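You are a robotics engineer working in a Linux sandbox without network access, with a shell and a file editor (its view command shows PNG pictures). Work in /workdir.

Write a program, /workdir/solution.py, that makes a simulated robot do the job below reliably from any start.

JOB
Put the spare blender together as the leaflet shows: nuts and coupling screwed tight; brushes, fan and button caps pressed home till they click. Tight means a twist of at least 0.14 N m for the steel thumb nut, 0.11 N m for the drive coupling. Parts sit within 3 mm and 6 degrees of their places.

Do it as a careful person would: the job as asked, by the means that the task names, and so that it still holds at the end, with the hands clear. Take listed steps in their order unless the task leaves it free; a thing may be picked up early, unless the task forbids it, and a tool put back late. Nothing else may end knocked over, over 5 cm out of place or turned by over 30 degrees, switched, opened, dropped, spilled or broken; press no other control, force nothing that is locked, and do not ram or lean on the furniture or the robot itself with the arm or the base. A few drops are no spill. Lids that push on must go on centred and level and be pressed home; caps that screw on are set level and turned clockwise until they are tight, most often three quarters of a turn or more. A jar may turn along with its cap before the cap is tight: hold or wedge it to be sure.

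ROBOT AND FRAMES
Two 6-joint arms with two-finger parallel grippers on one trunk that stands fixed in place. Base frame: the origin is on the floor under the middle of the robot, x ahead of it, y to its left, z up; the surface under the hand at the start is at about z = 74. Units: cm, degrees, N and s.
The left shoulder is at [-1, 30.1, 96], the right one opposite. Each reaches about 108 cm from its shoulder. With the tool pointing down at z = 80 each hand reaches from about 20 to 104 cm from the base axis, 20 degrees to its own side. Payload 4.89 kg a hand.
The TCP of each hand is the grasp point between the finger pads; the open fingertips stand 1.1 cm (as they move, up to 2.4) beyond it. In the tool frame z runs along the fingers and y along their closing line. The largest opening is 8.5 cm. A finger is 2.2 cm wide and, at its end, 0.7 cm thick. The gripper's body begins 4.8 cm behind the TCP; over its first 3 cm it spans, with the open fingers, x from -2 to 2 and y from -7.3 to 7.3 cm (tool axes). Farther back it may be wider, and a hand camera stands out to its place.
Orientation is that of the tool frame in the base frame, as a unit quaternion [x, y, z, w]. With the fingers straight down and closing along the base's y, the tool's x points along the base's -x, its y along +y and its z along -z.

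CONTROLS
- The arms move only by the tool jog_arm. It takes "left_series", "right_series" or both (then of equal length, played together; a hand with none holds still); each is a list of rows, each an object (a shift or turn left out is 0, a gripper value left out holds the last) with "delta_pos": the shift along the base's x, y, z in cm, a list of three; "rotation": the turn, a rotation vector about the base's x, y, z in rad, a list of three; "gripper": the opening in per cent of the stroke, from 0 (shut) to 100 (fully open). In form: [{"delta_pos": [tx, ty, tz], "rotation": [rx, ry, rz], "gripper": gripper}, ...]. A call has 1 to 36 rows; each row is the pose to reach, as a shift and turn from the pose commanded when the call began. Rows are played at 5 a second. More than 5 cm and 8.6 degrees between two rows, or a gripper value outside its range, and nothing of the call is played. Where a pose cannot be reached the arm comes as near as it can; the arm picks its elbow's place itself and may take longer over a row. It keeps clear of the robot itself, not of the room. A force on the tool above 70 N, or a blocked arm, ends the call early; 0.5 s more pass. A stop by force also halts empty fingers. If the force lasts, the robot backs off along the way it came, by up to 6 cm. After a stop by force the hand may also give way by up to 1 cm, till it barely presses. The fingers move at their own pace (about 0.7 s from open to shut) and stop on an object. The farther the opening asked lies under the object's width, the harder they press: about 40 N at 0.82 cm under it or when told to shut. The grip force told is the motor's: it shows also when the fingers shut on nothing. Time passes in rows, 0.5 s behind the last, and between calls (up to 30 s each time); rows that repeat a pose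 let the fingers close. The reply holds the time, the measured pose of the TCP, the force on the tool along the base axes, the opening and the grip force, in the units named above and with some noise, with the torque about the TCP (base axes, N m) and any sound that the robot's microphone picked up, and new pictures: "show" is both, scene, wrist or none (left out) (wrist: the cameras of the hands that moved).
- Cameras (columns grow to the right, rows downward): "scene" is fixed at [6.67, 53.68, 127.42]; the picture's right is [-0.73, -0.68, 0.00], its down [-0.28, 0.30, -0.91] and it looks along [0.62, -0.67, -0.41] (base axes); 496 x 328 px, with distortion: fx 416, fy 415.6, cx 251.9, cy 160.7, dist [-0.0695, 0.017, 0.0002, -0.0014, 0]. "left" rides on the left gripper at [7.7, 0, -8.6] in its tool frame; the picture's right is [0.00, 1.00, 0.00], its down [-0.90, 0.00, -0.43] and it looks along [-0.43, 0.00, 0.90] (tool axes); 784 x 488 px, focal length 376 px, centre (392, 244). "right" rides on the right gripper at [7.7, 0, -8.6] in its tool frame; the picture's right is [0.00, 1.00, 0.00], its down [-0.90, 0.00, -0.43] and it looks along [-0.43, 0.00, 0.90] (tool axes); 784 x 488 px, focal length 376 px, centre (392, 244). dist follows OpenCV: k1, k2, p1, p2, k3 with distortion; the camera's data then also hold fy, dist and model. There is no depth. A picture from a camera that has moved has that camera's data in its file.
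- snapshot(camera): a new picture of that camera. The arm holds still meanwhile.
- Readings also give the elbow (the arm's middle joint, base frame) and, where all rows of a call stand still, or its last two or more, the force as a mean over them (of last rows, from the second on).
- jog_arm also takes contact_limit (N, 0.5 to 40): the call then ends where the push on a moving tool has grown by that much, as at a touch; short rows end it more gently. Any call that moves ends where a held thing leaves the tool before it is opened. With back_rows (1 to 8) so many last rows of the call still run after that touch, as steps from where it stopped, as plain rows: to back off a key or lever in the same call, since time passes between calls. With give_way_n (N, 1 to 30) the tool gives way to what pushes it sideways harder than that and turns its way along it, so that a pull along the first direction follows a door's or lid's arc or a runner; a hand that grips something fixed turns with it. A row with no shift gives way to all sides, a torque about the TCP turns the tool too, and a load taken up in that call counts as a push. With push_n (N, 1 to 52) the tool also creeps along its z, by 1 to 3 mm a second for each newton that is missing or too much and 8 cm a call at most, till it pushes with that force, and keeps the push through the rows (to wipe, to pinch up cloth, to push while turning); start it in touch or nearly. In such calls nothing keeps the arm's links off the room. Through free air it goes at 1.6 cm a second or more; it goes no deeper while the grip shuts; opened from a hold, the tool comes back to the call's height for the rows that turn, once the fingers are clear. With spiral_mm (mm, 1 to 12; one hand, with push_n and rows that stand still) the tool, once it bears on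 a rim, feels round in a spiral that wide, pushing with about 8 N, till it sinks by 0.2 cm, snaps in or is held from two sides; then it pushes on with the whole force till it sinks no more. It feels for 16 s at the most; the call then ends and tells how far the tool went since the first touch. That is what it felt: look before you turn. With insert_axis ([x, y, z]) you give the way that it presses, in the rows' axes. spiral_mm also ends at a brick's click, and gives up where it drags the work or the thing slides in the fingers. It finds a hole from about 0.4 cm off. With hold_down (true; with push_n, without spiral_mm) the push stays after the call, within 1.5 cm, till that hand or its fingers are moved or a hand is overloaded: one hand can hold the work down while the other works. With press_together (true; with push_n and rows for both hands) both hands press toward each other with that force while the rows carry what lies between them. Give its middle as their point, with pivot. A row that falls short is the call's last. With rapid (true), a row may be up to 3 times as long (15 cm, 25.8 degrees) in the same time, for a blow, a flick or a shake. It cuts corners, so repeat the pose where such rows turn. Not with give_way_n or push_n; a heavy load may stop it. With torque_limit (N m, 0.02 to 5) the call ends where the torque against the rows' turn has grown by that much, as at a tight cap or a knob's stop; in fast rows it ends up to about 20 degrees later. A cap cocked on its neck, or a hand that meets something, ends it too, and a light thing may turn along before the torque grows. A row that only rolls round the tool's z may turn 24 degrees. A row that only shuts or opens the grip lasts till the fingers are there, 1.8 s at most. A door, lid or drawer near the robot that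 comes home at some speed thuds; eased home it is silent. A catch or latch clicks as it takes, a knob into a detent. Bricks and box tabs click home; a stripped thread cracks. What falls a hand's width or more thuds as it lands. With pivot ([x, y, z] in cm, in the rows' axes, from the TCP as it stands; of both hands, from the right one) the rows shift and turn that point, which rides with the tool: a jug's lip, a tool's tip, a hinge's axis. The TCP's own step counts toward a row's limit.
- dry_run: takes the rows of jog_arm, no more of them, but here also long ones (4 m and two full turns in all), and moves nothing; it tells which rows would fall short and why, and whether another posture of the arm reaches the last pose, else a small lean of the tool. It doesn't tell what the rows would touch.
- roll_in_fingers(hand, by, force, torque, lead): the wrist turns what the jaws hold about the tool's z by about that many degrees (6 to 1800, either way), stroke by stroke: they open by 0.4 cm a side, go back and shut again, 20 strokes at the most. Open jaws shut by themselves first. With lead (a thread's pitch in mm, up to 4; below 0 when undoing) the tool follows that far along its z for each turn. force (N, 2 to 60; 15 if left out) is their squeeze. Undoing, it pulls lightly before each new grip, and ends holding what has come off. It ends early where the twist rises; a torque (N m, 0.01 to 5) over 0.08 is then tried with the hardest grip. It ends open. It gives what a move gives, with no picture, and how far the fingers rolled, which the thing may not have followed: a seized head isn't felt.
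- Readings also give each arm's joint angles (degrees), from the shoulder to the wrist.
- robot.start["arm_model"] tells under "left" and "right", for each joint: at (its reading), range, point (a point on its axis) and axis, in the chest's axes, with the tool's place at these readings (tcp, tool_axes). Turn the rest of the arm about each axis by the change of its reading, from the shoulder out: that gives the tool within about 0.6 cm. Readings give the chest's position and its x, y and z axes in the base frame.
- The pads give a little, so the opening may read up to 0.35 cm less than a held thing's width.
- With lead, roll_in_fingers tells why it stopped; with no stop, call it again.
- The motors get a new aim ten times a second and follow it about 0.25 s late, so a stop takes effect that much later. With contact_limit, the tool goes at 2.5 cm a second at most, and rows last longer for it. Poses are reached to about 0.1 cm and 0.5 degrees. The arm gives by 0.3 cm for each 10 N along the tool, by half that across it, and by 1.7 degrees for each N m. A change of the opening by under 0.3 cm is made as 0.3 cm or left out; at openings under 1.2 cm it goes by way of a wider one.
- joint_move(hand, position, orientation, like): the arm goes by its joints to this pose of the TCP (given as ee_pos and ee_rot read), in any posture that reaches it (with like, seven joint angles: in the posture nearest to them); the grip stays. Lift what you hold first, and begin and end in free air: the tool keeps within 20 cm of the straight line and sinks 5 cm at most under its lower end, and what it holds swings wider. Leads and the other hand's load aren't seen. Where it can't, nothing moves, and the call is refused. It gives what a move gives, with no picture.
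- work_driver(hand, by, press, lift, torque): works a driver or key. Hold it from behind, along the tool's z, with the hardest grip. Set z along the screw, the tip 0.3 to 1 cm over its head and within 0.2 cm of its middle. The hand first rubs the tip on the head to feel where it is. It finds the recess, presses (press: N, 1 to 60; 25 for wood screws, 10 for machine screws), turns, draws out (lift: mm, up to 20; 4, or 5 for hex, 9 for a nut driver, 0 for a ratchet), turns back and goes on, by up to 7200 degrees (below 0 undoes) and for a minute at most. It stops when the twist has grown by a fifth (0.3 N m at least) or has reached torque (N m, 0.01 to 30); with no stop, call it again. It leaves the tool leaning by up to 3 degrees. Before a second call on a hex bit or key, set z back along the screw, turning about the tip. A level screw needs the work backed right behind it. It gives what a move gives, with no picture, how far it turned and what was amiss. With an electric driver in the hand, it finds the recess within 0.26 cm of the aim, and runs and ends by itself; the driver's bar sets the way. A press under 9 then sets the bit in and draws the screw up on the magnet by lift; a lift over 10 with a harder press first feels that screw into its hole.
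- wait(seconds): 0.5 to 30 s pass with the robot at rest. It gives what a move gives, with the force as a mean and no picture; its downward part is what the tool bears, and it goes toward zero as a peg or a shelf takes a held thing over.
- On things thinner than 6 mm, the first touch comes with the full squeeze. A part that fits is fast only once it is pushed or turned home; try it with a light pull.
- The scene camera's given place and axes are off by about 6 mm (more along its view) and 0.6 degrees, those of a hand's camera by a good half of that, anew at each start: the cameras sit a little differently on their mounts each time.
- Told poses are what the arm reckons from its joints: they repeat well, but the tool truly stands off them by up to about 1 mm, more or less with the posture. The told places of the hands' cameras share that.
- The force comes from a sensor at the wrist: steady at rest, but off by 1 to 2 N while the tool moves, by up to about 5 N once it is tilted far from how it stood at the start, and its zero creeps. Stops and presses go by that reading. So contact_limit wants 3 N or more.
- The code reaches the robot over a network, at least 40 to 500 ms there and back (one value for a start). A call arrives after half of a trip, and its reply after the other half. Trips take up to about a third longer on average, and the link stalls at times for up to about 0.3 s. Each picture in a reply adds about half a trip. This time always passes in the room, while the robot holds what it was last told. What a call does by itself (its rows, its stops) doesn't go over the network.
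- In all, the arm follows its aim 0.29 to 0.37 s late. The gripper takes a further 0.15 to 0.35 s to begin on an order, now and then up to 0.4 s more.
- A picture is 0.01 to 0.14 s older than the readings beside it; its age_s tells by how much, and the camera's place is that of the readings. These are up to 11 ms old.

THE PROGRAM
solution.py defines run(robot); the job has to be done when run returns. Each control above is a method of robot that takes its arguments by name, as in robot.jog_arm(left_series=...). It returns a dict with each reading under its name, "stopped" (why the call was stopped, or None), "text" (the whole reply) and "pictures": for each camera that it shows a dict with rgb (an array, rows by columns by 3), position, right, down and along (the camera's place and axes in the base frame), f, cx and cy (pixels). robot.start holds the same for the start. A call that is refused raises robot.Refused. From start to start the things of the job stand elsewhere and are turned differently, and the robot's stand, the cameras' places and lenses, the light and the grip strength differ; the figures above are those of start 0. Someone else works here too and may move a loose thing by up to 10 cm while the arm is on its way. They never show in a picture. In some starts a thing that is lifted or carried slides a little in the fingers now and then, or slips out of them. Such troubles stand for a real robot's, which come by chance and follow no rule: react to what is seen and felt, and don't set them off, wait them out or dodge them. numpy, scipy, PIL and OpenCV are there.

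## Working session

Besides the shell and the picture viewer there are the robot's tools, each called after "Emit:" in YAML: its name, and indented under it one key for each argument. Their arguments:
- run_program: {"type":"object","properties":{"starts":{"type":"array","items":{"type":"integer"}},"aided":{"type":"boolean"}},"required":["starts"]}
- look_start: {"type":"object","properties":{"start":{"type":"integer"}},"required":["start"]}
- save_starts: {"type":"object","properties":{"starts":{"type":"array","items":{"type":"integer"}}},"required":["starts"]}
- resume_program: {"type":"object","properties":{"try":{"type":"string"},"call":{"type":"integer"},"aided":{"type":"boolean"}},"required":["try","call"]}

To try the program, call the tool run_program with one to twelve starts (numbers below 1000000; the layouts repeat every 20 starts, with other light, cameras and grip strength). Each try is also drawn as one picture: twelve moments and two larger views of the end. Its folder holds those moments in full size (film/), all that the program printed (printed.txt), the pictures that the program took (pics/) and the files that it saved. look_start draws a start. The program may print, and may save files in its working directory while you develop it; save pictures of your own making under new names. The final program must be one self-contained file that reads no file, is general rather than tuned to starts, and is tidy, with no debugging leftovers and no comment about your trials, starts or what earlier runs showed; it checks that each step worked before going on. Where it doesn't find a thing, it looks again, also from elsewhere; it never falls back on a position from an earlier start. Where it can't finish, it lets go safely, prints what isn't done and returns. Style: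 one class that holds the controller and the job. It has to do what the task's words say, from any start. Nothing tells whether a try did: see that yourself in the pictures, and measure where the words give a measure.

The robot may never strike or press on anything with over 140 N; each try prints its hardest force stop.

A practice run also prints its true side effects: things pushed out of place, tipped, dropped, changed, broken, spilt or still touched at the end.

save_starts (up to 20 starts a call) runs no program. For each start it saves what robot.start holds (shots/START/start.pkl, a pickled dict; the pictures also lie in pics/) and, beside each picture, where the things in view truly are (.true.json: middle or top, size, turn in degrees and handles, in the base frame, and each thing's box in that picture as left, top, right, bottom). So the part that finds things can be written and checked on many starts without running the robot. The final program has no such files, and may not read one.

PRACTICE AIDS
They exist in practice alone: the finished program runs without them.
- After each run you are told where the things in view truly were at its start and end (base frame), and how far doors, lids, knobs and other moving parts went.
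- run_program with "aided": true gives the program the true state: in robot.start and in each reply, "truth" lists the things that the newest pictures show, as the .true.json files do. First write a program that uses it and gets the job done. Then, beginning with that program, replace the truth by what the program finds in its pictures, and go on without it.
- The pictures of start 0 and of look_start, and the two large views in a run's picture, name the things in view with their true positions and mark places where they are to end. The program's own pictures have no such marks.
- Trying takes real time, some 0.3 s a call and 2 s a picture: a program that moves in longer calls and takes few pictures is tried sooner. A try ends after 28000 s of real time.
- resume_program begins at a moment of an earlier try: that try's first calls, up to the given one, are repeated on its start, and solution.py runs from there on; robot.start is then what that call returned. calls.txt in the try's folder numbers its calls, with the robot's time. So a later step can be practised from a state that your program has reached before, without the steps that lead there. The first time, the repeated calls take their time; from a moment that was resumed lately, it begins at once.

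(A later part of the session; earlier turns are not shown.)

```bash
cd /workdir && ls dev && wc -l dev/*.py && cat dev/mk.sh && cat dev/x1.py && cat dev/devtail.py
```

```text
ORDER
core.py
core_old.py
devtail.py
e1.py
e2.py
find.py
g1.py
geo.py
job.py
job_old.py
kin.py
lib0.py
m1.py
m2.py
m3.py
m4.py
m5.py
mk.sh
mont.py
montage.py
move.py
off.py
ortho.py
par1.pkl
par2.pkl
par2l.pkl
pfit.py
pr.py
s2_a.pkl
see.py
sm.py
tail0.py
vis.py
x1.py
x2.py
x3.py
x4.py
x5.py
x6.py
x7.py
x8.py
x9.py
xlib.py
   376 dev/core.py
   376 dev/core_old.py
    53 dev/devtail.py
    35 dev/e1.py
    15 dev/e2.py
   158 dev/find.py
    18 dev/g1.py
   347 dev/geo.py
   554 dev/job.py
   277 dev/job_old.py
    29 dev/kin.py
    36 dev/lib0.py
    22 dev/m1.py
    10 dev/m2.py
    17 dev/m3.py
    18 dev/m4.py
    25 dev/m5.py
    15 dev/mont.py
    13 dev/montage.py
   323 dev/move.py
    49 dev/off.py
    30 dev/ortho.py
    23 dev/pfit.py
    15 dev/pr.py
   301 dev/see.py
    14 dev/sm.py
    65 dev/tail0.py
   146 dev/vis.py
     4 dev/x1.py
    44 dev/x2.py
    25 dev/x3.py
     8 dev/x4.py
     8 dev/x5.py
    34 dev/x6.py
     4 dev/x7.py
    14 dev/x8.py
    22 dev/x9.py
     4 dev/xlib.py
  3527 total
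#!/bin/bash
# mk.sh experiment.py : builds solution.py from the dev files and an experiment
cd /workdir/dev; cat $(cat ORDER) devtail.py $1 > ../solution.py; python3 -m py_compile ../solution.py; rm -rf ../__pycache__
def run(robot):
    j=Dev(robot)
    try: j.run()
    except Exception as e: say(traceback.format_exc()); print('CRASH',repr(e))


import pickle, time, os, traceback
np.set_printoptions(precision=2, suppress=True, linewidth=250)
LOG=open('log.txt','w',buffering=1)
def say(*a): print(*a,file=LOG)
class Dev(Job):
    scans=0; n=0; k=0; truth=None
    def call(s,name,**a):
        r=super().call(name,**a); s.n+=1
        if r.get('truth'): s.truth=r['truth']
        extra=[l for l in r['text'].split('\n') if l and not l.startswith(('time:','left_','right_','chest','taken','stops so far','left joints','right joints','truth'))]
        if extra or r['stopped']: say('   #%d'%s.n,name,' | '.join(extra)[:330].replace('the force on the tool changed by as much as was asked; the commanded pose now lies on the row\'s line, as far along as the tool got','touch').replace('; the commanded pose is now the measured one','').replace(' (right hand)',''))
        return r
    def log(s,*a):
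        say(*[('%.2f'%x if isinstance(x,(float,np.floating)) else x) for x in a], *(['#%d t %.0f'%(s.n,s.state['time'])] if a[0] in ('!!!!','plan','SLID') else []))
        if a[0] in ('placed','search') and s.truth:
            word={'board':'circuit','mount':'rubber mount'}.get(a[1],a[1])
            say('   TRUTH',[(t['centre'],t.get('tilt',0),t['yaw']) for t in s.truth if word in t['name'] and 'stand' not in t['name']])
    def note(s,kind,found): say('  ',kind,[('%.2f'%f.score,tuple(f.pose[:2,3].round(1).tolist())) for f in found[:KINDS[kind].count+1]])
    def show(s,name,view,bodies,zoom=2):
        im=cv2.resize((view.mixed@UNMIX)[:,:,::-1].clip(0,255).astype('u1'),None,fx=zoom,fy=zoom,interpolation=cv2.INTER_CUBIC)
        if bodies:
            p,w=s.contour(view,bodies)
            for u in np.round((s.project(view,p)+.5)*zoom-.5).astype(int): cv2.circle(im,(int(u[0]),int(u[1])),1,(0,255,0),-1)
        cv2.imwrite('%03d_%s.jpg'%(s.n,name),im,[1,80])
    def look(s,hand):
        v=super().look(hand)
        pickle.dump(dict(hand=hand,tool=s.tool(hand),width=s.width(hand),told=v.told,held=v.held,truth=s.truth),open('v_%03d.pkl'%s.n,'wb'))
        return v
    def F(s,h='right'): return np.array(s.state[h+'_wrist_force'])
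    def rep(s,h,tag,ref=None):
        p=s.tool(h)[:3,3]-(0 if ref is None else ref[:3,3])
        say('  ',tag,'#%d'%s.n,'p',p,'F',s.F(h),'T',s.state[h+'_torque'],'w',s.width(h),'g',s.state[h+'_grip_force'])
    def keep(s,**more):
        d={k:v for k,v in s.__dict__.items() if k not in('robot','state')}; d.update(more)
        pickle.dump(d,open('ck_%d.pkl'%s.n,'wb')); say('== checkpoint',s.n,'t',s.state['time'],'cpu %.0f'%time.process_time())
    def complete(s,step):
        s.k=[x is step for x in STEPS].index(True); s.keep(); say('#### step',s.k,step.kind); return super().complete(step)
    def search(s,thing):
        s.keep(); return super().search(thing)
    def back(s,path):
        import glob
        s.__dict__.update(pickle.load(open(glob.glob('/workdir/runs/'+path)[0],'rb')))
        for t in s.things: t.fallen=getattr(t,'fallen',False); t.barred=[b for b in getattr(t,'barred',[]) if b.shape==(4,4)]
        s.parked={hand: hull(posture(hand, s.berth(hand)), s.berth(hand)) for hand in HANDS}
def upto(j,n):
    try:
        while j.k<n:
            j.complete(STEPS[j.k]); j.k+=1
        j.park('right'); print('done')
    except Exception as e:
        say(traceback.format_exc()); print('FAILED at',j.k,repr(e))
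```

```bash
cd /workdir && cat dev/geo.py dev/see.py
```

```text
from functools import lru_cache
from itertools import product
from types import SimpleNamespace as Record

import cv2
import numpy as np
from numpy.linalg import inv as inverse, norm
from scipy.spatial import cKDTree
from scipy.spatial.transform import Rotation

TABLE = 74.0
PAIR = (-1, 1)
HANDS = ('right', 'left')
OTHER = dict(zip(HANDS, HANDS[::-1]))
TOP, FOOT, SIDES = 1, 2, 4
ALL = TOP | FOOT | SIDES
MIX = np.array([[0.4, 0.9, 0.3], [0.45, -0.9, 0.5], [0.15, 0, -0.8]], np.float32)
UNMIX = inverse(MIX)

# Log brightness, red over green and green over blue, all against the table's wood; then their tolerances.
PAINTS = {
    'wood': (0.0, 0.0, 0.0, 0.7, 0.07, 0.09), 'orange': (-0.25, 0.44, 0.36, 0.5, 0.16, 0.22),
    'white': (0.45, -0.17, -0.26, 0.3, 0.08, 0.12), 'cream': (0.3, -0.14, -0.19, 0.45, 0.07, 0.1),
    'steel': (-0.05, -0.18, -0.32, 0.4, 0.08, 0.12), 'grey': (-0.6, -0.21, -0.36, 0.4, 0.08, 0.12),
    'black': (-1.1, -0.17, -0.32, 0.45, 0.1, 0.15), 'brass': (-0.4, 0.05, 0.65, 0.55, 0.12, 0.3),
    'lacquer': (-0.9, -0.8, 0.08, 0.6, 0.35, 0.25), 'navy': (-0.6, -0.4, -0.95, 0.6, 0.25, 0.35),
    'green': (-0.35, -0.72, 0.3, 0.5, 0.25, 0.22), 'blue': (-0.4, -0.8, -0.8, 0.5, 0.3, 0.25),
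    'yellow': (-0.05, -0.02, 0.85, 0.5, 0.12, 0.3), 'red': (-0.45, 0.85, -0.38, 0.5, 0.3, 0.22),
    'nylon': (-0.15, -0.18, -0.28, 0.55, 0.06, 0.08),
}


def frame(position=(0, 0, 0), turn=(0, 0, 0)):
    pose = np.eye(4)
    pose[:3, :3] = Rotation.from_rotvec(np.radians(turn)).as_matrix()
    pose[:3, 3] = position
    return pose


def spin(angle):
    return frame(turn=(0, 0, angle))


def pointing(position, yaw=0.0, lean=0.0):
    return frame(position, (0, 0, yaw)) @ frame(turn=(0, 180 + lean, 0))


def shifted(pose, shift):
    pose = pose.copy()
    pose[:3, 3] += shift
    return pose


def raised(pose, height):
    return shifted(pose, (0, 0, height))


def turned(pose, turn):
    return frame(pose[:3, 3], turn) @ shifted(pose, -pose[:3, 3])


def levelled(pose, height):
    return frame((*pose[:2, 3], height), (0, 0, np.degrees(np.arctan2(pose[1, 0], pose[0, 0]))))


def carry(pose, points):
    return np.asarray(points) @ pose[:3, :3].T + pose[:3, 3]


def turn_of(matrix):
    return np.degrees(Rotation.from_matrix(matrix[:3, :3]).as_rotvec())


def slab(x, y, half_x, half_y, corner, low, high, paint=None, edges=ALL, hole=False):
    return x, y, half_x, half_y, corner, low, high, edges, hole, list(PAINTS).index(paint) if paint else -1


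def disc(x, y, radius, low, high, paint=None, edges=ALL):
    return slab(x, y, radius, radius, radius, low, high, paint, edges)


def bore(x, y, radius, low, high, edges=TOP):
    return slab(x, y, radius, radius, radius, low, high, None, edges, True)


def distances(solids, points):
    points = points[..., None, :]
    gap_x = np.abs(points[..., 0] - solids[:, 0]) - solids[:, 2] + solids[:, 4]
    gap_y = np.abs(points[..., 1] - solids[:, 1]) - solids[:, 3] + solids[:, 4]
    flat = np.hypot(gap_x.clip(0), gap_y.clip(0)) + np.maximum(gap_x, gap_y).clip(None, 0) - solids[:, 4]
    tall = np.maximum(solids[:, 5] - points[..., 2], points[..., 2] - solids[:, 6]) - 0.1 * solids[:, 8]
    return np.hypot(flat.clip(0), tall.clip(0)) + np.maximum(flat, tall).clip(None, 0)


def distance(solids, points):
    each, holes = distances(solids, points), solids[:, 8] > 0
    nearest = each[..., ~holes].min(-1)
    return np.maximum(nearest, -each[..., holes].min(-1)) if holes.any() else nearest


def bounds(solids):
    middle = np.array([0, 0, (solids[:, 5].min() + solids[:, 6].max()) / 2])
    across = (norm(np.abs(solids[:, :2]) + solids[:, 2:4] - solids[:, 4:5], axis=1) + solids[:, 4]).max()
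    return middle, across, np.hypot(across, np.ptp(solids[:, 5:7]) / 2)


def cast(solids, pose, origins, ends, margin=0.0):
    """The way that each ray goes till it enters the solids; infinite where it misses them."""
    origins, ends = np.broadcast_arrays(carry(inverse(pose), origins), carry(inverse(pose), ends))
    lengths = norm(ends - origins, axis=1)
    ways = (ends - origins) / lengths[:, None]
    middle, _, size = bounds(solids)
    along = ((middle - origins) * ways).sum(1)
    live = np.flatnonzero((((middle - origins) ** 2).sum(1) - along ** 2 < size ** 2) & (along > -size))
    gone, limit = np.maximum(along - size, 0.07), np.minimum(along + size, lengths - margin)
    hits = np.full(len(origins), np.inf)
    while len(live):
        gap = distance(solids, origins[live] + ways[live] * gone[live, None])
        hits[live[gap < -0.02]] = gone[live[gap < -0.02]]
        gone[live] += np.maximum(gap, 0.05 + 0.02 * np.minimum(gone[live], 3))
        live = live[(gap >= -0.02) & (gone[live] < limit[live])]
    return hits


def rim(half_x, half_y, corner, step):
    pieces = []
    for quarter in range(4):
        a, b = (half_y, half_x) if quarter % 2 else (half_x, half_y)
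        count = int(round(2 * (b - corner) / step))
        along = ((np.arange(count) + 0.5) / max(count, 1) * 2 - 1) * (b - corner)
        line = np.array([a + 1j * along, np.full(count, 1j)])
        count = max(int(round(np.pi / 2 * corner / step)), 3 * (corner == a))
        arc = np.exp(0.5j * np.pi * (np.arange(count) + 0.5) / max(count, 1))
        bend = np.array([complex(a - corner, b - corner) + corner * arc, 1j * arc])
        pieces.append(np.hstack([line, bend]) * 1j ** quarter)
    return np.hstack(pieces)


def outline(solids, eye, step):
    """Points on the edges that may show from the eye, and the edges' directions."""
    rows = [np.zeros((0, 6))]
    for x, y, half_x, half_y, corner, low, high, edges, _, _ in solids[solids[:, 7] > 0]:
        at, way = rim(half_x, half_y, corner, step)
        for flag, z in ((TOP, high), (FOOT, low)):
            if int(edges) & flag:
                rows.append(np.c_[x + at.real, y + at.imag, np.full(len(at), z), way.real, way.imag, 0 * at.real])
        toward = complex(eye[0] - x, eye[1] - y)
        if int(edges) & SIDES and corner == half_x == half_y and abs(toward) > corner:
            sides = [corner * np.exp(1j * (np.angle(toward) + j * np.arccos(corner / abs(toward)))) for j in PAIR]
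        elif int(edges) & SIDES and corner == 0:
            sides = [complex(i * half_x, j * half_y) for i, j in product(PAIR, PAIR)]
        else:
            sides = []
        for side in sides:
            heights = np.arange(low + step / 2, high, step)
            rows.append(np.outer(heights, (0, 0, 1, 0, 0, 0)) + (x + side.real, y + side.imag, 0, 0, 0, 1))
    rows = np.vstack(rows)
    return rows[:, :3], rows[:, 3:]


def patches(solids, pose, eye, count=16):
    """Points of the painted surfaces that face the eye, and the numbers of their paints."""
    middle, _, size = bounds(solids)
    middle = carry(pose, middle)
    across = np.linalg.svd((middle - eye)[None])[2][1:]
    line = np.linspace(-size, size, count)
    ends = 2 * (middle + np.array(list(product(line, line))) @ across) - eye
    hits = cast(solids, pose, eye[None], ends)
    ways = (ends - eye)[np.isfinite(hits)]
    points = eye + ways * (hits[np.isfinite(hits)] / norm(ways, axis=1))[:, None]
    filled = solids[solids[:, 8] == 0]
    paints = filled[distances(filled, carry(inverse(pose), points)).argmin(1), 9].astype(int)
    return points[paints >= 0], paints[paints >= 0]


STUDS = [(2.2 + 2.7 * i, 2.7 * j) for i in PAIR for j in PAIR]
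RODS = [(-2.6, 5.5 * j) for j in PAIR]
BUTTONS = {'green': (-5.8, 4.8), 'blue': (-5.8, 1.6), 'yellow': (-5.8, -1.6), 'red': (-5.8, -4.8)}
SHAPES = {name: np.array(solids, float) for name, solids in {
    'plate': [slab(0, 0, 8.3, 7, 1.45, 0, 1.53, 'grey', TOP), disc(-5.7, -4.5, 1.07, 1.53, 2.75, 'black'),
              bore(-5.7, -4.5, 0.85, 1.63, 2.75, 0), slab(-5.5, 1.6, 0.67, 3.47, 0.1, 1.53, 2.96, 'black')]
             + [disc(x, y, 0.25, 1.53, 4.15, None, 0) for x, y in STUDS]
             + [disc(x, y, 0.26, 1.53, 11.1, None, SIDES) for x, y in RODS]
             + [disc(x, y, 0.3, 11.1, 12.88, None, SIDES) for x, y in RODS]
             + [disc(x, y, 0.19, 12.8, 13.0, None, TOP) for x, y in RODS],
    'block': [slab(0, 0, 1.4, 4.18, 0.3, 0, 1.93, 'grey', TOP)] + [bore(0, 2.4 * j, 0.33, 0.2, 1.93) for j in PAIR],
    'holder': [slab(0, 0, 2.0, 3.98, 0.4, 0, 1.3, 'grey', TOP), slab(0, 0, 0.145, 3.07, 0, 0.2, 1.3, None, TOP, True)],
    'mount': [disc(0, 0, 0.79, 0, 1.38, 'orange'), bore(0, 0, 0.32, 0, 1.38, TOP | FOOT)],
    'motor': [slab(0, 0, 3.48, 4.19, 0.55, 0, 0.4, 'grey', TOP), disc(0, 0, 2.2, 0.4, 5.1, 'steel', TOP),
              disc(0, 0, 2.56, 1.4, 4.1), disc(0, 0, 1.89, 5.1, 5.5, 'steel', TOP),
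              disc(0, 0, 0.39, 5.5, 10.25, None, TOP | SIDES)]
             + [bore(2.7 * i, 2.7 * j, 0.36, 0, 0.4) for i in PAIR for j in PAIR]
             + [disc(0, 3.35 * j, 0.75, 0.4, 3.78, 'black') for j in PAIR]
             + [bore(0, 3.35 * j, 0.33, 2, 3.78) for j in PAIR],
    'brush': [disc(0, 0, 0.31, 0.1, 1.5, 'black', FOOT | SIDES), disc(0, 0, 0.68, 1.5, 2.88, 'brass')],
    'fan': [disc(0, 0, 2.7, 0, 0.15, 'nylon', TOP), disc(0, 0, 2.4, 0.15, 1.2, 'nylon', 0),
            disc(0, 0, 0.8, 0, 1.35, 'nylon', TOP), bore(0, 0, 0.41, 0, 1.35)],
    'capacitor': [disc(0, 0, 0.79, 0, 3.0, 'navy', FOOT | SIDES), disc(0, 0, 0.77, 3.0, 3.17, 'steel', TOP)],
    'board': [slab(0, 0, 0.1, 3, 0, 0, 5.5, 'lacquer'), slab(-0.6, 1.58, 0.5, 0.8, 0, 2.0, 3.2, 'black'),
              slab(-0.2, -1.22, 0.1, 0.87, 0, 2.2, 2.9, 'black', 0)],
    'housing': [slab(0, 0, 8.3, 7, 1.45, 0, 9.2, 'cream'), slab(0, 0, 7.92, 6.62, 1.07, 0, 9.2, None, TOP | FOOT, True)],
    'deck': [slab(0, 0, 8.3, 7, 1.45, 0, 0.55, 'grey', TOP), disc(2.2, 0, 4.4, 0.55, 2.15, 'grey', TOP),
             bore(2.2, 0, 4.0, 0.65, 2.15), bore(2.2, 0, 0.55, 0, 0.55)]
            + [bore(x, y, 0.34, 0, 0.55) for x, y in RODS]
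            + [disc(x, y, 0.87, 0.45, 0.6, None, TOP) for x, y in BUTTONS.values()]
            + [disc(x, y, 0.28, 0.55, 1.3, None, 0) for x, y in BUTTONS.values()],
    'nut': [disc(0, 0, 0.57, 0, 0.6, 'steel', FOOT | SIDES), disc(0, 0, 1.03, 0.6, 1.98, 'steel'),
            bore(0, 0, 0.3, 0, 1.98, TOP | FOOT)],
    'seal': [disc(0, 0, 1.3, 0, 0.88, 'white'), bore(0, 0, 0.42, 0, 0.88, TOP | FOOT)],
    'coupling': [disc(0, 0, 1.49, 0, 1.37, 'black'), disc(0, 0, 0.05, 1.37, 2.0, None, 0), bore(0, 0, 0.42, 0, 0.9, FOOT)],
    **{colour: [disc(0, 0, 1.02, 0, 1.15, colour), disc(0, 0, 0.86, 1.15, 1.3, colour, TOP), bore(0, 0, 0.33, 0, 0.7, FOOT)]
       for colour in BUTTONS},
    'shaft': [disc(0, 0, 0.25, -0.1, 0, None, TOP), disc(0, 0, 0.41, -1.0, -0.3, None, TOP)],
    'rod': [disc(0, 0, 0.18, -0.1, 0, None, TOP), disc(0, 0, 0.33, -1.3, -0.15, None, TOP | SIDES)],
}.items()}


def reach_of_tips(width):
    return 2.43 - 0.0235 * (width - 1) ** 2


def finger_solids(width):
    tip, swing = reach_of_tips(width), np.arccos((width / 2 - 0.57) / 5.75) - 1.0
    knuckle = np.array([3.06 + 3.17 * np.cos(swing), 3.17 * np.sin(swing) - 8.35])
    link = np.linspace((width / 2 + 2.55, tip - 5.1), knuckle, 4)
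    solids = []
    for j in PAIR:
        solids += [slab(0, j * (width / 2 + 0.37), 1.12, 0.37, 0, tip - 3.9, tip + 0.03),
                   slab(0, j * (width / 2 + 1.0), 0.85, 0.35, 0, tip - 3.9, tip - 0.6),
                   slab(0, j * (width / 2 + 1.7), 1.6, 1.65, 0, tip - 6.0, tip - 3.8),
                   slab(0, j * (width / 4 + 1.2), 2.0, 0.9 + width / 4 * 0.5, 0, -8.0, tip - 4.0)]
        for (near, low), (far, high) in zip(link, link[1:]):
            solids.append(slab(0, j * (max(near, far) - 0.6), 1.6, 1.4, 0, high - 0.8, low))
    return np.array(solids, float)


def hand_solids(width):
    return np.vstack([finger_solids(width), slab(0, 0, 2, 4.5, 0, -8, -4.8), slab(0, 0, 3.1, 4.3, 1, -10, -7.8),
                      disc(0, 0, 4, -20, -10), slab(-4.3, 0, 1.3, 1.8, 0, -12, -8.2), slab(6.6, 0, 3.5, 1.6, 0, -12, -8.1)])


@lru_cache(None)
def skin(kind):
    points = []
    for x, y, half_x, half_y, corner, low, high, *_ in SHAPES[kind]:
        at = rim(half_x, half_y, corner, 0.3 + 0.025 * half_x)[0] + complex(x, y)
        points += [np.c_[at.real, at.imag, np.full(len(at), z)] for z in np.linspace(high, low, int(high - low) + 2)]
    return np.vstack(points)


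def corners(solids):
    signs = np.array(list(product(PAIR, PAIR, PAIR)))
    middles, halves = np.c_[solids[:, :2], solids[:, 5:7].mean(1)], np.c_[solids[:, 2:4], np.ptp(solids[:, 5:7], axis=1) / 2]
    return middles[:, None] + halves[:, None] * signs


def posture(hand, pose):
    """The arm's posture for a pose of its tool, with balls that cover its links; None if out of reach."""
    mirror = np.array([1, 1 if hand == 'right' else -1, 1.0])
    base, up = np.array([6, -42, 96.0]), np.array([0, 0, 1.0])
    tool_x, tool_z = pose[:3, 0] * mirror, pose[:3, 2] * mirror
    wrist = pose[:3, 3] * mirror - base - 24.2 * tool_z
    if norm(wrist[:2]) < 25:
        return None
    swing = np.arctan2(wrist[1], wrist[0]) - np.arcsin(13.4 / norm(wrist[:2]))
    out, side = np.array([np.cos(swing), np.sin(swing), 0]), np.array([-np.sin(swing), np.cos(swing), 0])
    pitch = np.arctan2(-tool_z @ out, -tool_z[2])
    link = out * np.cos(pitch) - up * np.sin(pitch)
    end = wrist - 10 * link - 12.7 * side
    bend = ((end @ out) ** 2 + end[2] ** 2 - 42.5 ** 2 - 39.2 ** 2) / (2 * 42.5 * 39.2)
    if abs(bend) >= 1:
        return None
    bend = np.arccos(bend)
    lift = np.arctan2(end @ out, end[2]) - np.arctan2(39.2 * np.sin(bend), 42.5 + 39.2 * np.cos(bend))
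    roll = np.arctan2(-tool_x @ np.cross(tool_z, link), -tool_x @ link)
    elbow = 42.5 * (out * np.sin(lift) + up * np.cos(lift)) + 0.7 * side
    balls = [(elbow + side, 6.0), ((elbow + 2 * end) / 3, 6.0), ((elbow + 6 * end) / 7, 6.0), (end, 6.1), (end + 6 * side, 4.3),
             (wrist - 11.8 * link, 4.3), (wrist - 5 * link, 4.3), (wrist - 1.8 * tool_z, 4.3), (wrist + 5 * tool_z, 4.0)]
    return Record(bend=np.degrees(bend), roll=np.degrees(roll), skew=np.degrees(np.arcsin(tool_z @ side)),
                  balls=np.array([[*((centre + base) * mirror), radius] for centre, radius in balls]))


def hull(arm, tool):
    """Balls that cover an arm with its hand."""
    return np.vstack([arm.balls, np.c_[carry(tool, [(0, 0, -2), (0, 0, -10), (7, 0, -10)]), (5, 5, 4)]])


def sample(image, pixels):
    flat = pixels.reshape(-1, 2).astype(np.float32)
    flat = np.vstack([flat, np.zeros((-len(flat) % 1024 or 1024, 2), np.float32)]).reshape(-1, 1024, 2)
    values = cv2.remap(image, flat, None, cv2.INTER_LINEAR)
    return values.reshape(-1, *image.shape[2:])[:pixels.size // 2].reshape(*pixels.shape[:-1], *image.shape[2:])


def edge_field(mixed):
    """Per pixel the doubled angle of the gradient, as a vector that nears length 1 on a clear edge."""
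    dx, dy = (cv2.Sobel(mixed, cv2.CV_32F, *order) / 8 for order in ((1, 0), (0, 1)))
    xx, xy, yy = (cv2.transform(a * b, np.ones((1, 3), np.float32)) for a, b in ((dx, dx), (dx, dy), (dy, dy)))
< truncated lines 299-397 >
STANDS = {'brush': 'block', 'board': 'holder'}
HANDOVER = frame((62, 0, 101), (0, 0, -45)) @ frame(turn=(12, 0, 0))
LEANS = (0, -15, 15, -30, 30, -45, 45)
AREA = (18, -75), (112, 40)
CELL = 0.25
LEVELS = np.array([0.2, 0.7, 1.3, 2.0, 3.2, 5.3, 9.2])


@lru_cache(None)
def template(kind, tilt):
    """Edge points with their directions, and surface points with their paints, as seen from above."""
    solids, pose = SHAPES[kind], stance(kind, tilt)
    eye, size = np.array([0.01, 0.0, 500.0]), bounds(solids)[1]
    points, ways = outline(solids, carry(inverse(pose), eye), 0.2 + 0.07 * size)
    points, ways = carry(pose, points), ways @ pose[:3, :3].T
    keep = (np.abs(ways[:, 2]) < 0.7) & np.isinf(cast(solids, pose, points, eye[None]))
    spots, paints = patches(solids, pose, eye, 40)
    some = np.random.default_rng(0).permutation(len(spots))[:40]
    return points[keep], np.arctan2(ways[keep, 1], ways[keep, 0]), spots[some], paints[some]


class Job:
    def __init__(self, robot):
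        self.robot = robot
        self.state = dict(robot.start)
        self.mount_error = {hand: np.eye(4) for hand in HANDS}
        self.wood = {}
        self.things = []
        self.decoys = []
        self.plate = None
        self.load = None
        self.clicked = False
        self.scans = 0
        self.wall = self.front = self.leaflet = self.middle = self.border = self.vacant = self.parked = None

    # ---- pictures ----

    def view_of(self, picture, hand, tool, width):
        told = frame(picture['position'])
        told[:3, :3] = Rotation.from_matrix(np.c_[picture['right'], picture['down'], picture['along']]).as_matrix()
        mixed = cv2.GaussianBlur(picture['rgb'].astype(np.float32), (0, 0), 0.7) @ MIX
        view = Record(hand=hand, told=told, focal=picture['f'], centre=np.array([picture['cx'], picture['cy']]) - 0.5,
                      mixed=mixed, edges=edge_field(mixed), clear=np.full(mixed.shape[:2], 255, np.uint8), held=[])
        for pixels in self.project(view, carry(tool, corners(finger_solids(width)))):
            cv2.fillConvexPoly(view.clear, cv2.convexHull(pixels.clip(-5000, 5000).astype(np.int32)), 0)
        view.clear = cv2.erode(view.clear, np.ones((9, 9), np.uint8), borderValue=0)
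        return view

    def camera(self, view):
        return view.told @ self.mount_error[view.hand]

    def project(self, view, points):
        local = carry(inverse(self.camera(view)), points)
        return local[..., :2] / np.maximum(local[..., 2:], 1e-3) * view.focal + view.centre

    def unhidden(self, view, points, bodies):
        seen = sample(view.clear, self.project(view, points)) > 127
        for solids, pose in [*bodies, *view.held]:
            seen[seen] = np.isinf(cast(solids, pose, points[seen], self.camera(view)[None, :3, 3], 2))
        return seen

    def contour(self, view, bodies, screens=(), spacing=4.0):
        eye = self.camera(view)[:3, 3]
        points, ways = [], []
        for solids, pose in bodies:
            at, way = outline(solids, carry(inverse(pose), eye), spacing * norm(eye - pose[:3, 3]) / view.focal)
            points.append(carry(pose, at))
            ways.append(way @ pose[:3, :3].T)
        points, ways = np.vstack(points), np.vstack(ways)
        keep = norm(np.cross(points - eye, ways), axis=1) > 0.3 * norm(points - eye, axis=1)
        keep[keep] = self.unhidden(view, points[keep], [*bodies, *screens])
        return points[keep], ways[keep]

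    def normals(self, view, points, ways):
        pixels = self.project(view, points)
        along = self.project(view, points + 0.01 * ways) - pixels
        return pixels, along[..., ::-1] * (-1, 1) / (norm(along, axis=-1, keepdims=True) + 1e-12)

    def edge_match(self, view, points, ways, field):
        pixels, normal = self.normals(view, points, ways)
        field = sample(field, pixels)
        return field[..., 0] * (normal[..., 0] ** 2 - normal[..., 1] ** 2) + field[..., 1] * 2 * normal.prod(-1)

    def mark_match(self, views, kind, pose, screens):
        """How well the rims of a thing's holes or the board's black block show; a third where they are turned away."""
        rims = SHAPES[kind].copy()
        rims[:, 7] *= (0, 1, 0) if kind == 'board' else rims[:, 8]
        matches = []
        for view in views:
            eye = carry(inverse(pose), self.camera(view)[:3, 3])
            if kind == 'board' or abs(eye[2]) > 0.28 * norm(eye):
                matches += list(self.edge_match(view, *self.contour(view, [(rims, pose)], screens), view.edges))
        return (sum(matches) + 2) / (len(matches) + 6)

    def paint_match(self, views, solids, pose, screens=()):
        found = []
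        for view in views:
            points, paints = patches(solids, pose, self.camera(view)[:3, 3])
            seen = self.unhidden(view, points, screens)
            shades = shade_of(sample(view.mixed, self.project(view, points[seen]))) - self.wood[view.hand]
            found.append(likeness(shades, paints[seen]))
        found = np.hstack(found)
        return found.sum() / (len(found) + 1)

    def overlap(self, views, kind, pose, screens):
        """How well the shape of a thing covers what is not bare table around it."""
        middle, _, size = bounds(SHAPES[kind])
        line = np.linspace(-size - 0.8, size + 0.8, 26)
        grid = np.array([cell for cell in product(line, line) if norm(cell) < size + 0.8])
        common = either = 0
        for view in views:
            eye = self.camera(view)[:3, 3]
            points = carry(pose, middle) + grid @ np.linalg.svd((carry(pose, middle) - eye)[None])[2][1:]
            points = points[self.unhidden(view, points, ())]
            for solids, place in screens:
                if norm(place[:2, 3] - pose[:2, 3]) < 25:
                    points = points[np.isinf(cast(solids, place, eye[None], 2 * points - eye))]
            shades = shade_of(sample(view.mixed, self.project(view, points))) - self.wood[view.hand]
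            foreign = np.clip(norm(shades[:, 1:] / (0.07, 0.09), axis=1) - 1.5, 0, 1)
            inside = np.isfinite(cast(SHAPES[kind], pose, eye[None], 2 * points - eye))
            common, either = common + (foreign * inside).sum(), either + np.maximum(foreign, inside).sum()
        return (common + 7) / (either + 10)

    @staticmethod
    def nearest_edges(view, pixels, normal, span):
        steps = np.arange(-span - 1.5, span + 1.6, 0.5)
        line = pixels[:, None] + normal[:, None] * steps[:, None]
        across = normal[:, None, ::-1] * (-1, 1)
        profile = sum(sample(view.mixed, line + k * across) for k in (-1, 0, 1)) / 3
        slope = norm(profile[:, 2:] - profile[:, :-2], axis=2)
        strength = slope[:, 1:-1] / (profile[:, 2:-2, 0] + 25)
        peaks = (slope[:, 1:-1] >= slope[:, :-2]) & (slope[:, 1:-1] > slope[:, 2:])
        merit = np.sqrt(strength) * peaks * np.exp(-(steps[2:-2] / span) ** 2)
        index, best = np.arange(len(pixels)), merit.argmax(1)
        before, here, after = (slope[index, best + k] for k in range(3))
        offset = steps[2 + best] + 0.25 * np.clip((before - after) / np.minimum(before - 2 * here + after, -1e-6), -1, 1)
        return offset, np.clip((strength[index, best] - 0.015) / 0.08, 0, 1) * peaks[index, best]

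    def fit(self, views, bodies, pose, doubt, screens=(), spans=(5, 3, 2, 1.5), axes=np.eye(3), calibrate=False):
        """Lays the edges of bodies, given relative to the pose, on those of the views.

        The doubt tells how far the pose may be off along and about the axes."""
        stiffness = 1 / np.r_[doubt, [0.4] * 6 if calibrate else []] ** 2
        total = np.zeros(len(stiffness))
        for number, span in enumerate(spans):
            if number in (0, 2):
                placed = [(solids, pose @ offset) for solids, offset in bodies]
                contours = [self.contour(view, placed, screens) for view in views]
                contours = [(carry(inverse(pose), points), ways @ pose[:3, :3]) for points, ways in contours]
            rows, offsets, weights = [], [], []
            for view, (points, ways) in zip(views, contours):
                points, camera = carry(pose, points), self.camera(view)
                pixels, normal = self.normals(view, points, ways @ pose[:3, :3].T)
                offset, weight = self.nearest_edges(view, pixels, normal, span)
                local = carry(inverse(camera), points)
                pull = np.c_[normal, -(normal * local[:, :2]).sum(1) / local[:, 2]] * view.focal / local[:, 2:]
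                world = pull @ camera[:3, :3].T
                row = [world @ axes, np.radians(np.cross(points - pose[:3, 3], world)) @ axes]
                rows.append(np.hstack(row + [-pull, -np.radians(np.cross(local, pull))] * calibrate))
                offsets.append(offset)
                weights.append(weight / max(1.0, np.sqrt(len(weight) / 20)))
            rows, offsets, weights = np.vstack(rows), np.hstack(offsets), np.hstack(weights)
            step = np.zeros(len(total))
            for scale in np.geomspace(span, max(0.5, span / 5), 6):
                robust = 2 * weights / (1 + ((rows @ step - offsets) / scale) ** 2)
                information = rows.T * robust @ rows + np.diag(stiffness)
                step = np.linalg.solve(information, rows.T @ (robust * offsets) - stiffness * total)
            total += step
            pose = shifted(turned(pose, axes @ step[3:6]), axes @ step[:3])
            if calibrate:
                self.mount_error[views[0].hand] = self.mount_error[views[0].hand] @ frame(step[6:9], step[9:])
        matches = np.hstack([self.edge_match(view, carry(pose, points), ways @ pose[:3, :3].T, view.edges)
                             for view, (points, ways) in zip(views, contours)])
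        return Record(pose=pose, match=matches.sum() / (len(matches) + 3), count=len(matches), change=total,
                      spread=np.sqrt(np.diag(inverse(information))))

    def sweep(self, view, bodies, pose, radius, yaws=(0,), screens=()):
        """The pose on a level grid around the given one whose edges match best."""
        step = max(2.0 * norm(self.camera(view)[:3, 3] - pose[:3, 3]) / view.focal, radius / 12)
        line = np.arange(-int(radius / step), int(radius / step) + 1) * step
        shifts = np.array(list(product(line, line, [0])))
        field = cv2.GaussianBlur(view.edges, (0, 0), 1.5)
        best = -9, pose
        for yaw in yaws:
            trial = turned(pose, (0, 0, yaw))
            points, ways = self.contour(view, [(solids, trial @ offset) for solids, offset in bodies], screens, 6)
            scores = self.edge_match(view, points + shifts[:, None], ways, field).sum(1) / (len(points) + 3)
            if scores.max() > best[0]:
                best = scores.max(), shifted(trial, shifts[scores.argmax()])
        return best[1]

    def chart(self, views, low, high, floor=TABLE):
        """Top views of the area between two corners, one for each level over the floor: mean edges and shades."""
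        shape = tuple(np.ceil((np.array(high) - low) / CELL).astype(int))
        x, y = np.array(low, float)[:, None, None] + CELL * np.indices(shape)
        chart = Record(low=np.array(low, float), shape=shape, x=x, y=y, floor=floor, edges=[], shades=[], maps={},
                       bare=np.zeros(shape))
        for level in LEVELS:
            total = np.zeros((*shape, 6), np.float32)
            plane = np.array([[0, CELL / 2, low[0] - CELL / 4], [CELL / 2, 0, low[1] - CELL / 4], [0, 0, floor + level], [0, 0, 1]])
            for view in views:
                lens = np.array([[view.focal, 0, view.centre[0]], [0, view.focal, view.centre[1]], [0, 0, 1]])
                mixed, clear = (cv2.warpPerspective(image, lens @ inverse(self.camera(view))[:3] @ plane, (2 * shape[1], 2 * shape[0]),
                                                    flags=cv2.INTER_LINEAR | cv2.WARP_INVERSE_MAP)
                                for image in (view.mixed, view.clear))
                edges, mixed, clear = (cv2.resize(image, shape[::-1], interpolation=cv2.INTER_AREA)
                                       for image in (edge_field(mixed), mixed, clear))
                shade, eye = shade_of(mixed) - self.wood[view.hand], self.camera(view)[:2, 3]
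                weight = (clear > 252) / (1 + ((x - eye[0]) ** 2 + (y - eye[1]) ** 2) / 20 ** 2) ** 2
                total += np.dstack([edges, shade, np.ones(shape, np.float32)]) * weight[..., None].astype(np.float32)
                if level == LEVELS[0]:
                    chart.bare = np.maximum(chart.bare, likeness(shade, 0) * (clear > 252))
            total /= total[..., 5:] + 1e-3
            chart.edges.append(cv2.GaussianBlur(total[..., :2], (0, 0), 0.6))
            chart.shades.append(total[..., 2:5])
        return chart

    @staticmethod
    def evidence(chart, level, feature):
        """A chart's map of edges in one of eight directions, or of a paint (features from 8 on), with a border."""
        if (level, feature) not in chart.maps:
            angle = 2 * np.pi * feature / 8
            found = (likeness(chart.shades[level], feature - 8) if feature >= 8
                     else chart.edges[level] @ np.array([np.cos(angle), -np.sin(angle)], np.float32))
            chart.maps[level, feature] = np.pad(found, 48)
        return chart.maps[level, feature]

    def spot(self, chart, kind, tilt, count, allowed=True):
        """The likeliest poses of a thing on a chart, each with its score."""
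        points, angles, spots, paints = template(kind, tilt)
        period = 360 if tilt % 180 else KINDS[kind].period
        yaws = np.arange(0, period, min(15, 45 / bounds(SHAPES[kind])[1] + 0.4)) if period else [0]
        places = np.vstack([points, spots])
        levels = np.abs(places[:, 2:] - LEVELS).argmin(1)
        rows, columns = chart.shape
        best, turns = np.zeros(chart.shape, np.float32), np.zeros(chart.shape)
        for yaw in yaws:
            cells = np.round(carry(spin(yaw), places)[:, :2] / CELL).astype(int) + 48
            features = np.r_[np.round((angles + np.radians(yaw)) * 8 / np.pi).astype(int) % 8, paints + 8]
            sums = np.zeros((2, rows, columns), np.float32)
            for (row, column), level, feature in zip(cells, levels, features):
                sums[int(feature >= 8)] += self.evidence(chart, level, feature)[row:row + rows, column:column + columns]
            score = np.sqrt(sums[0].clip(0) * sums[1] / (len(points) * len(spots))) * allowed
            turns[score > best] = yaw
            np.maximum(best, score, best)
        found = []
        for _ in range(count):
            cell = np.unravel_index(best.argmax(), best.shape)
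            found.append((best[cell], frame((chart.x[cell], chart.y[cell], chart.floor), (0, 0, turns[cell])) @ stance(kind, tilt)))
            best[np.hypot(chart.x - chart.x[cell], chart.y - chart.y[cell]) < 1.2 * bounds(SHAPES[kind])[1] + 0.7] = 0
        return found
```

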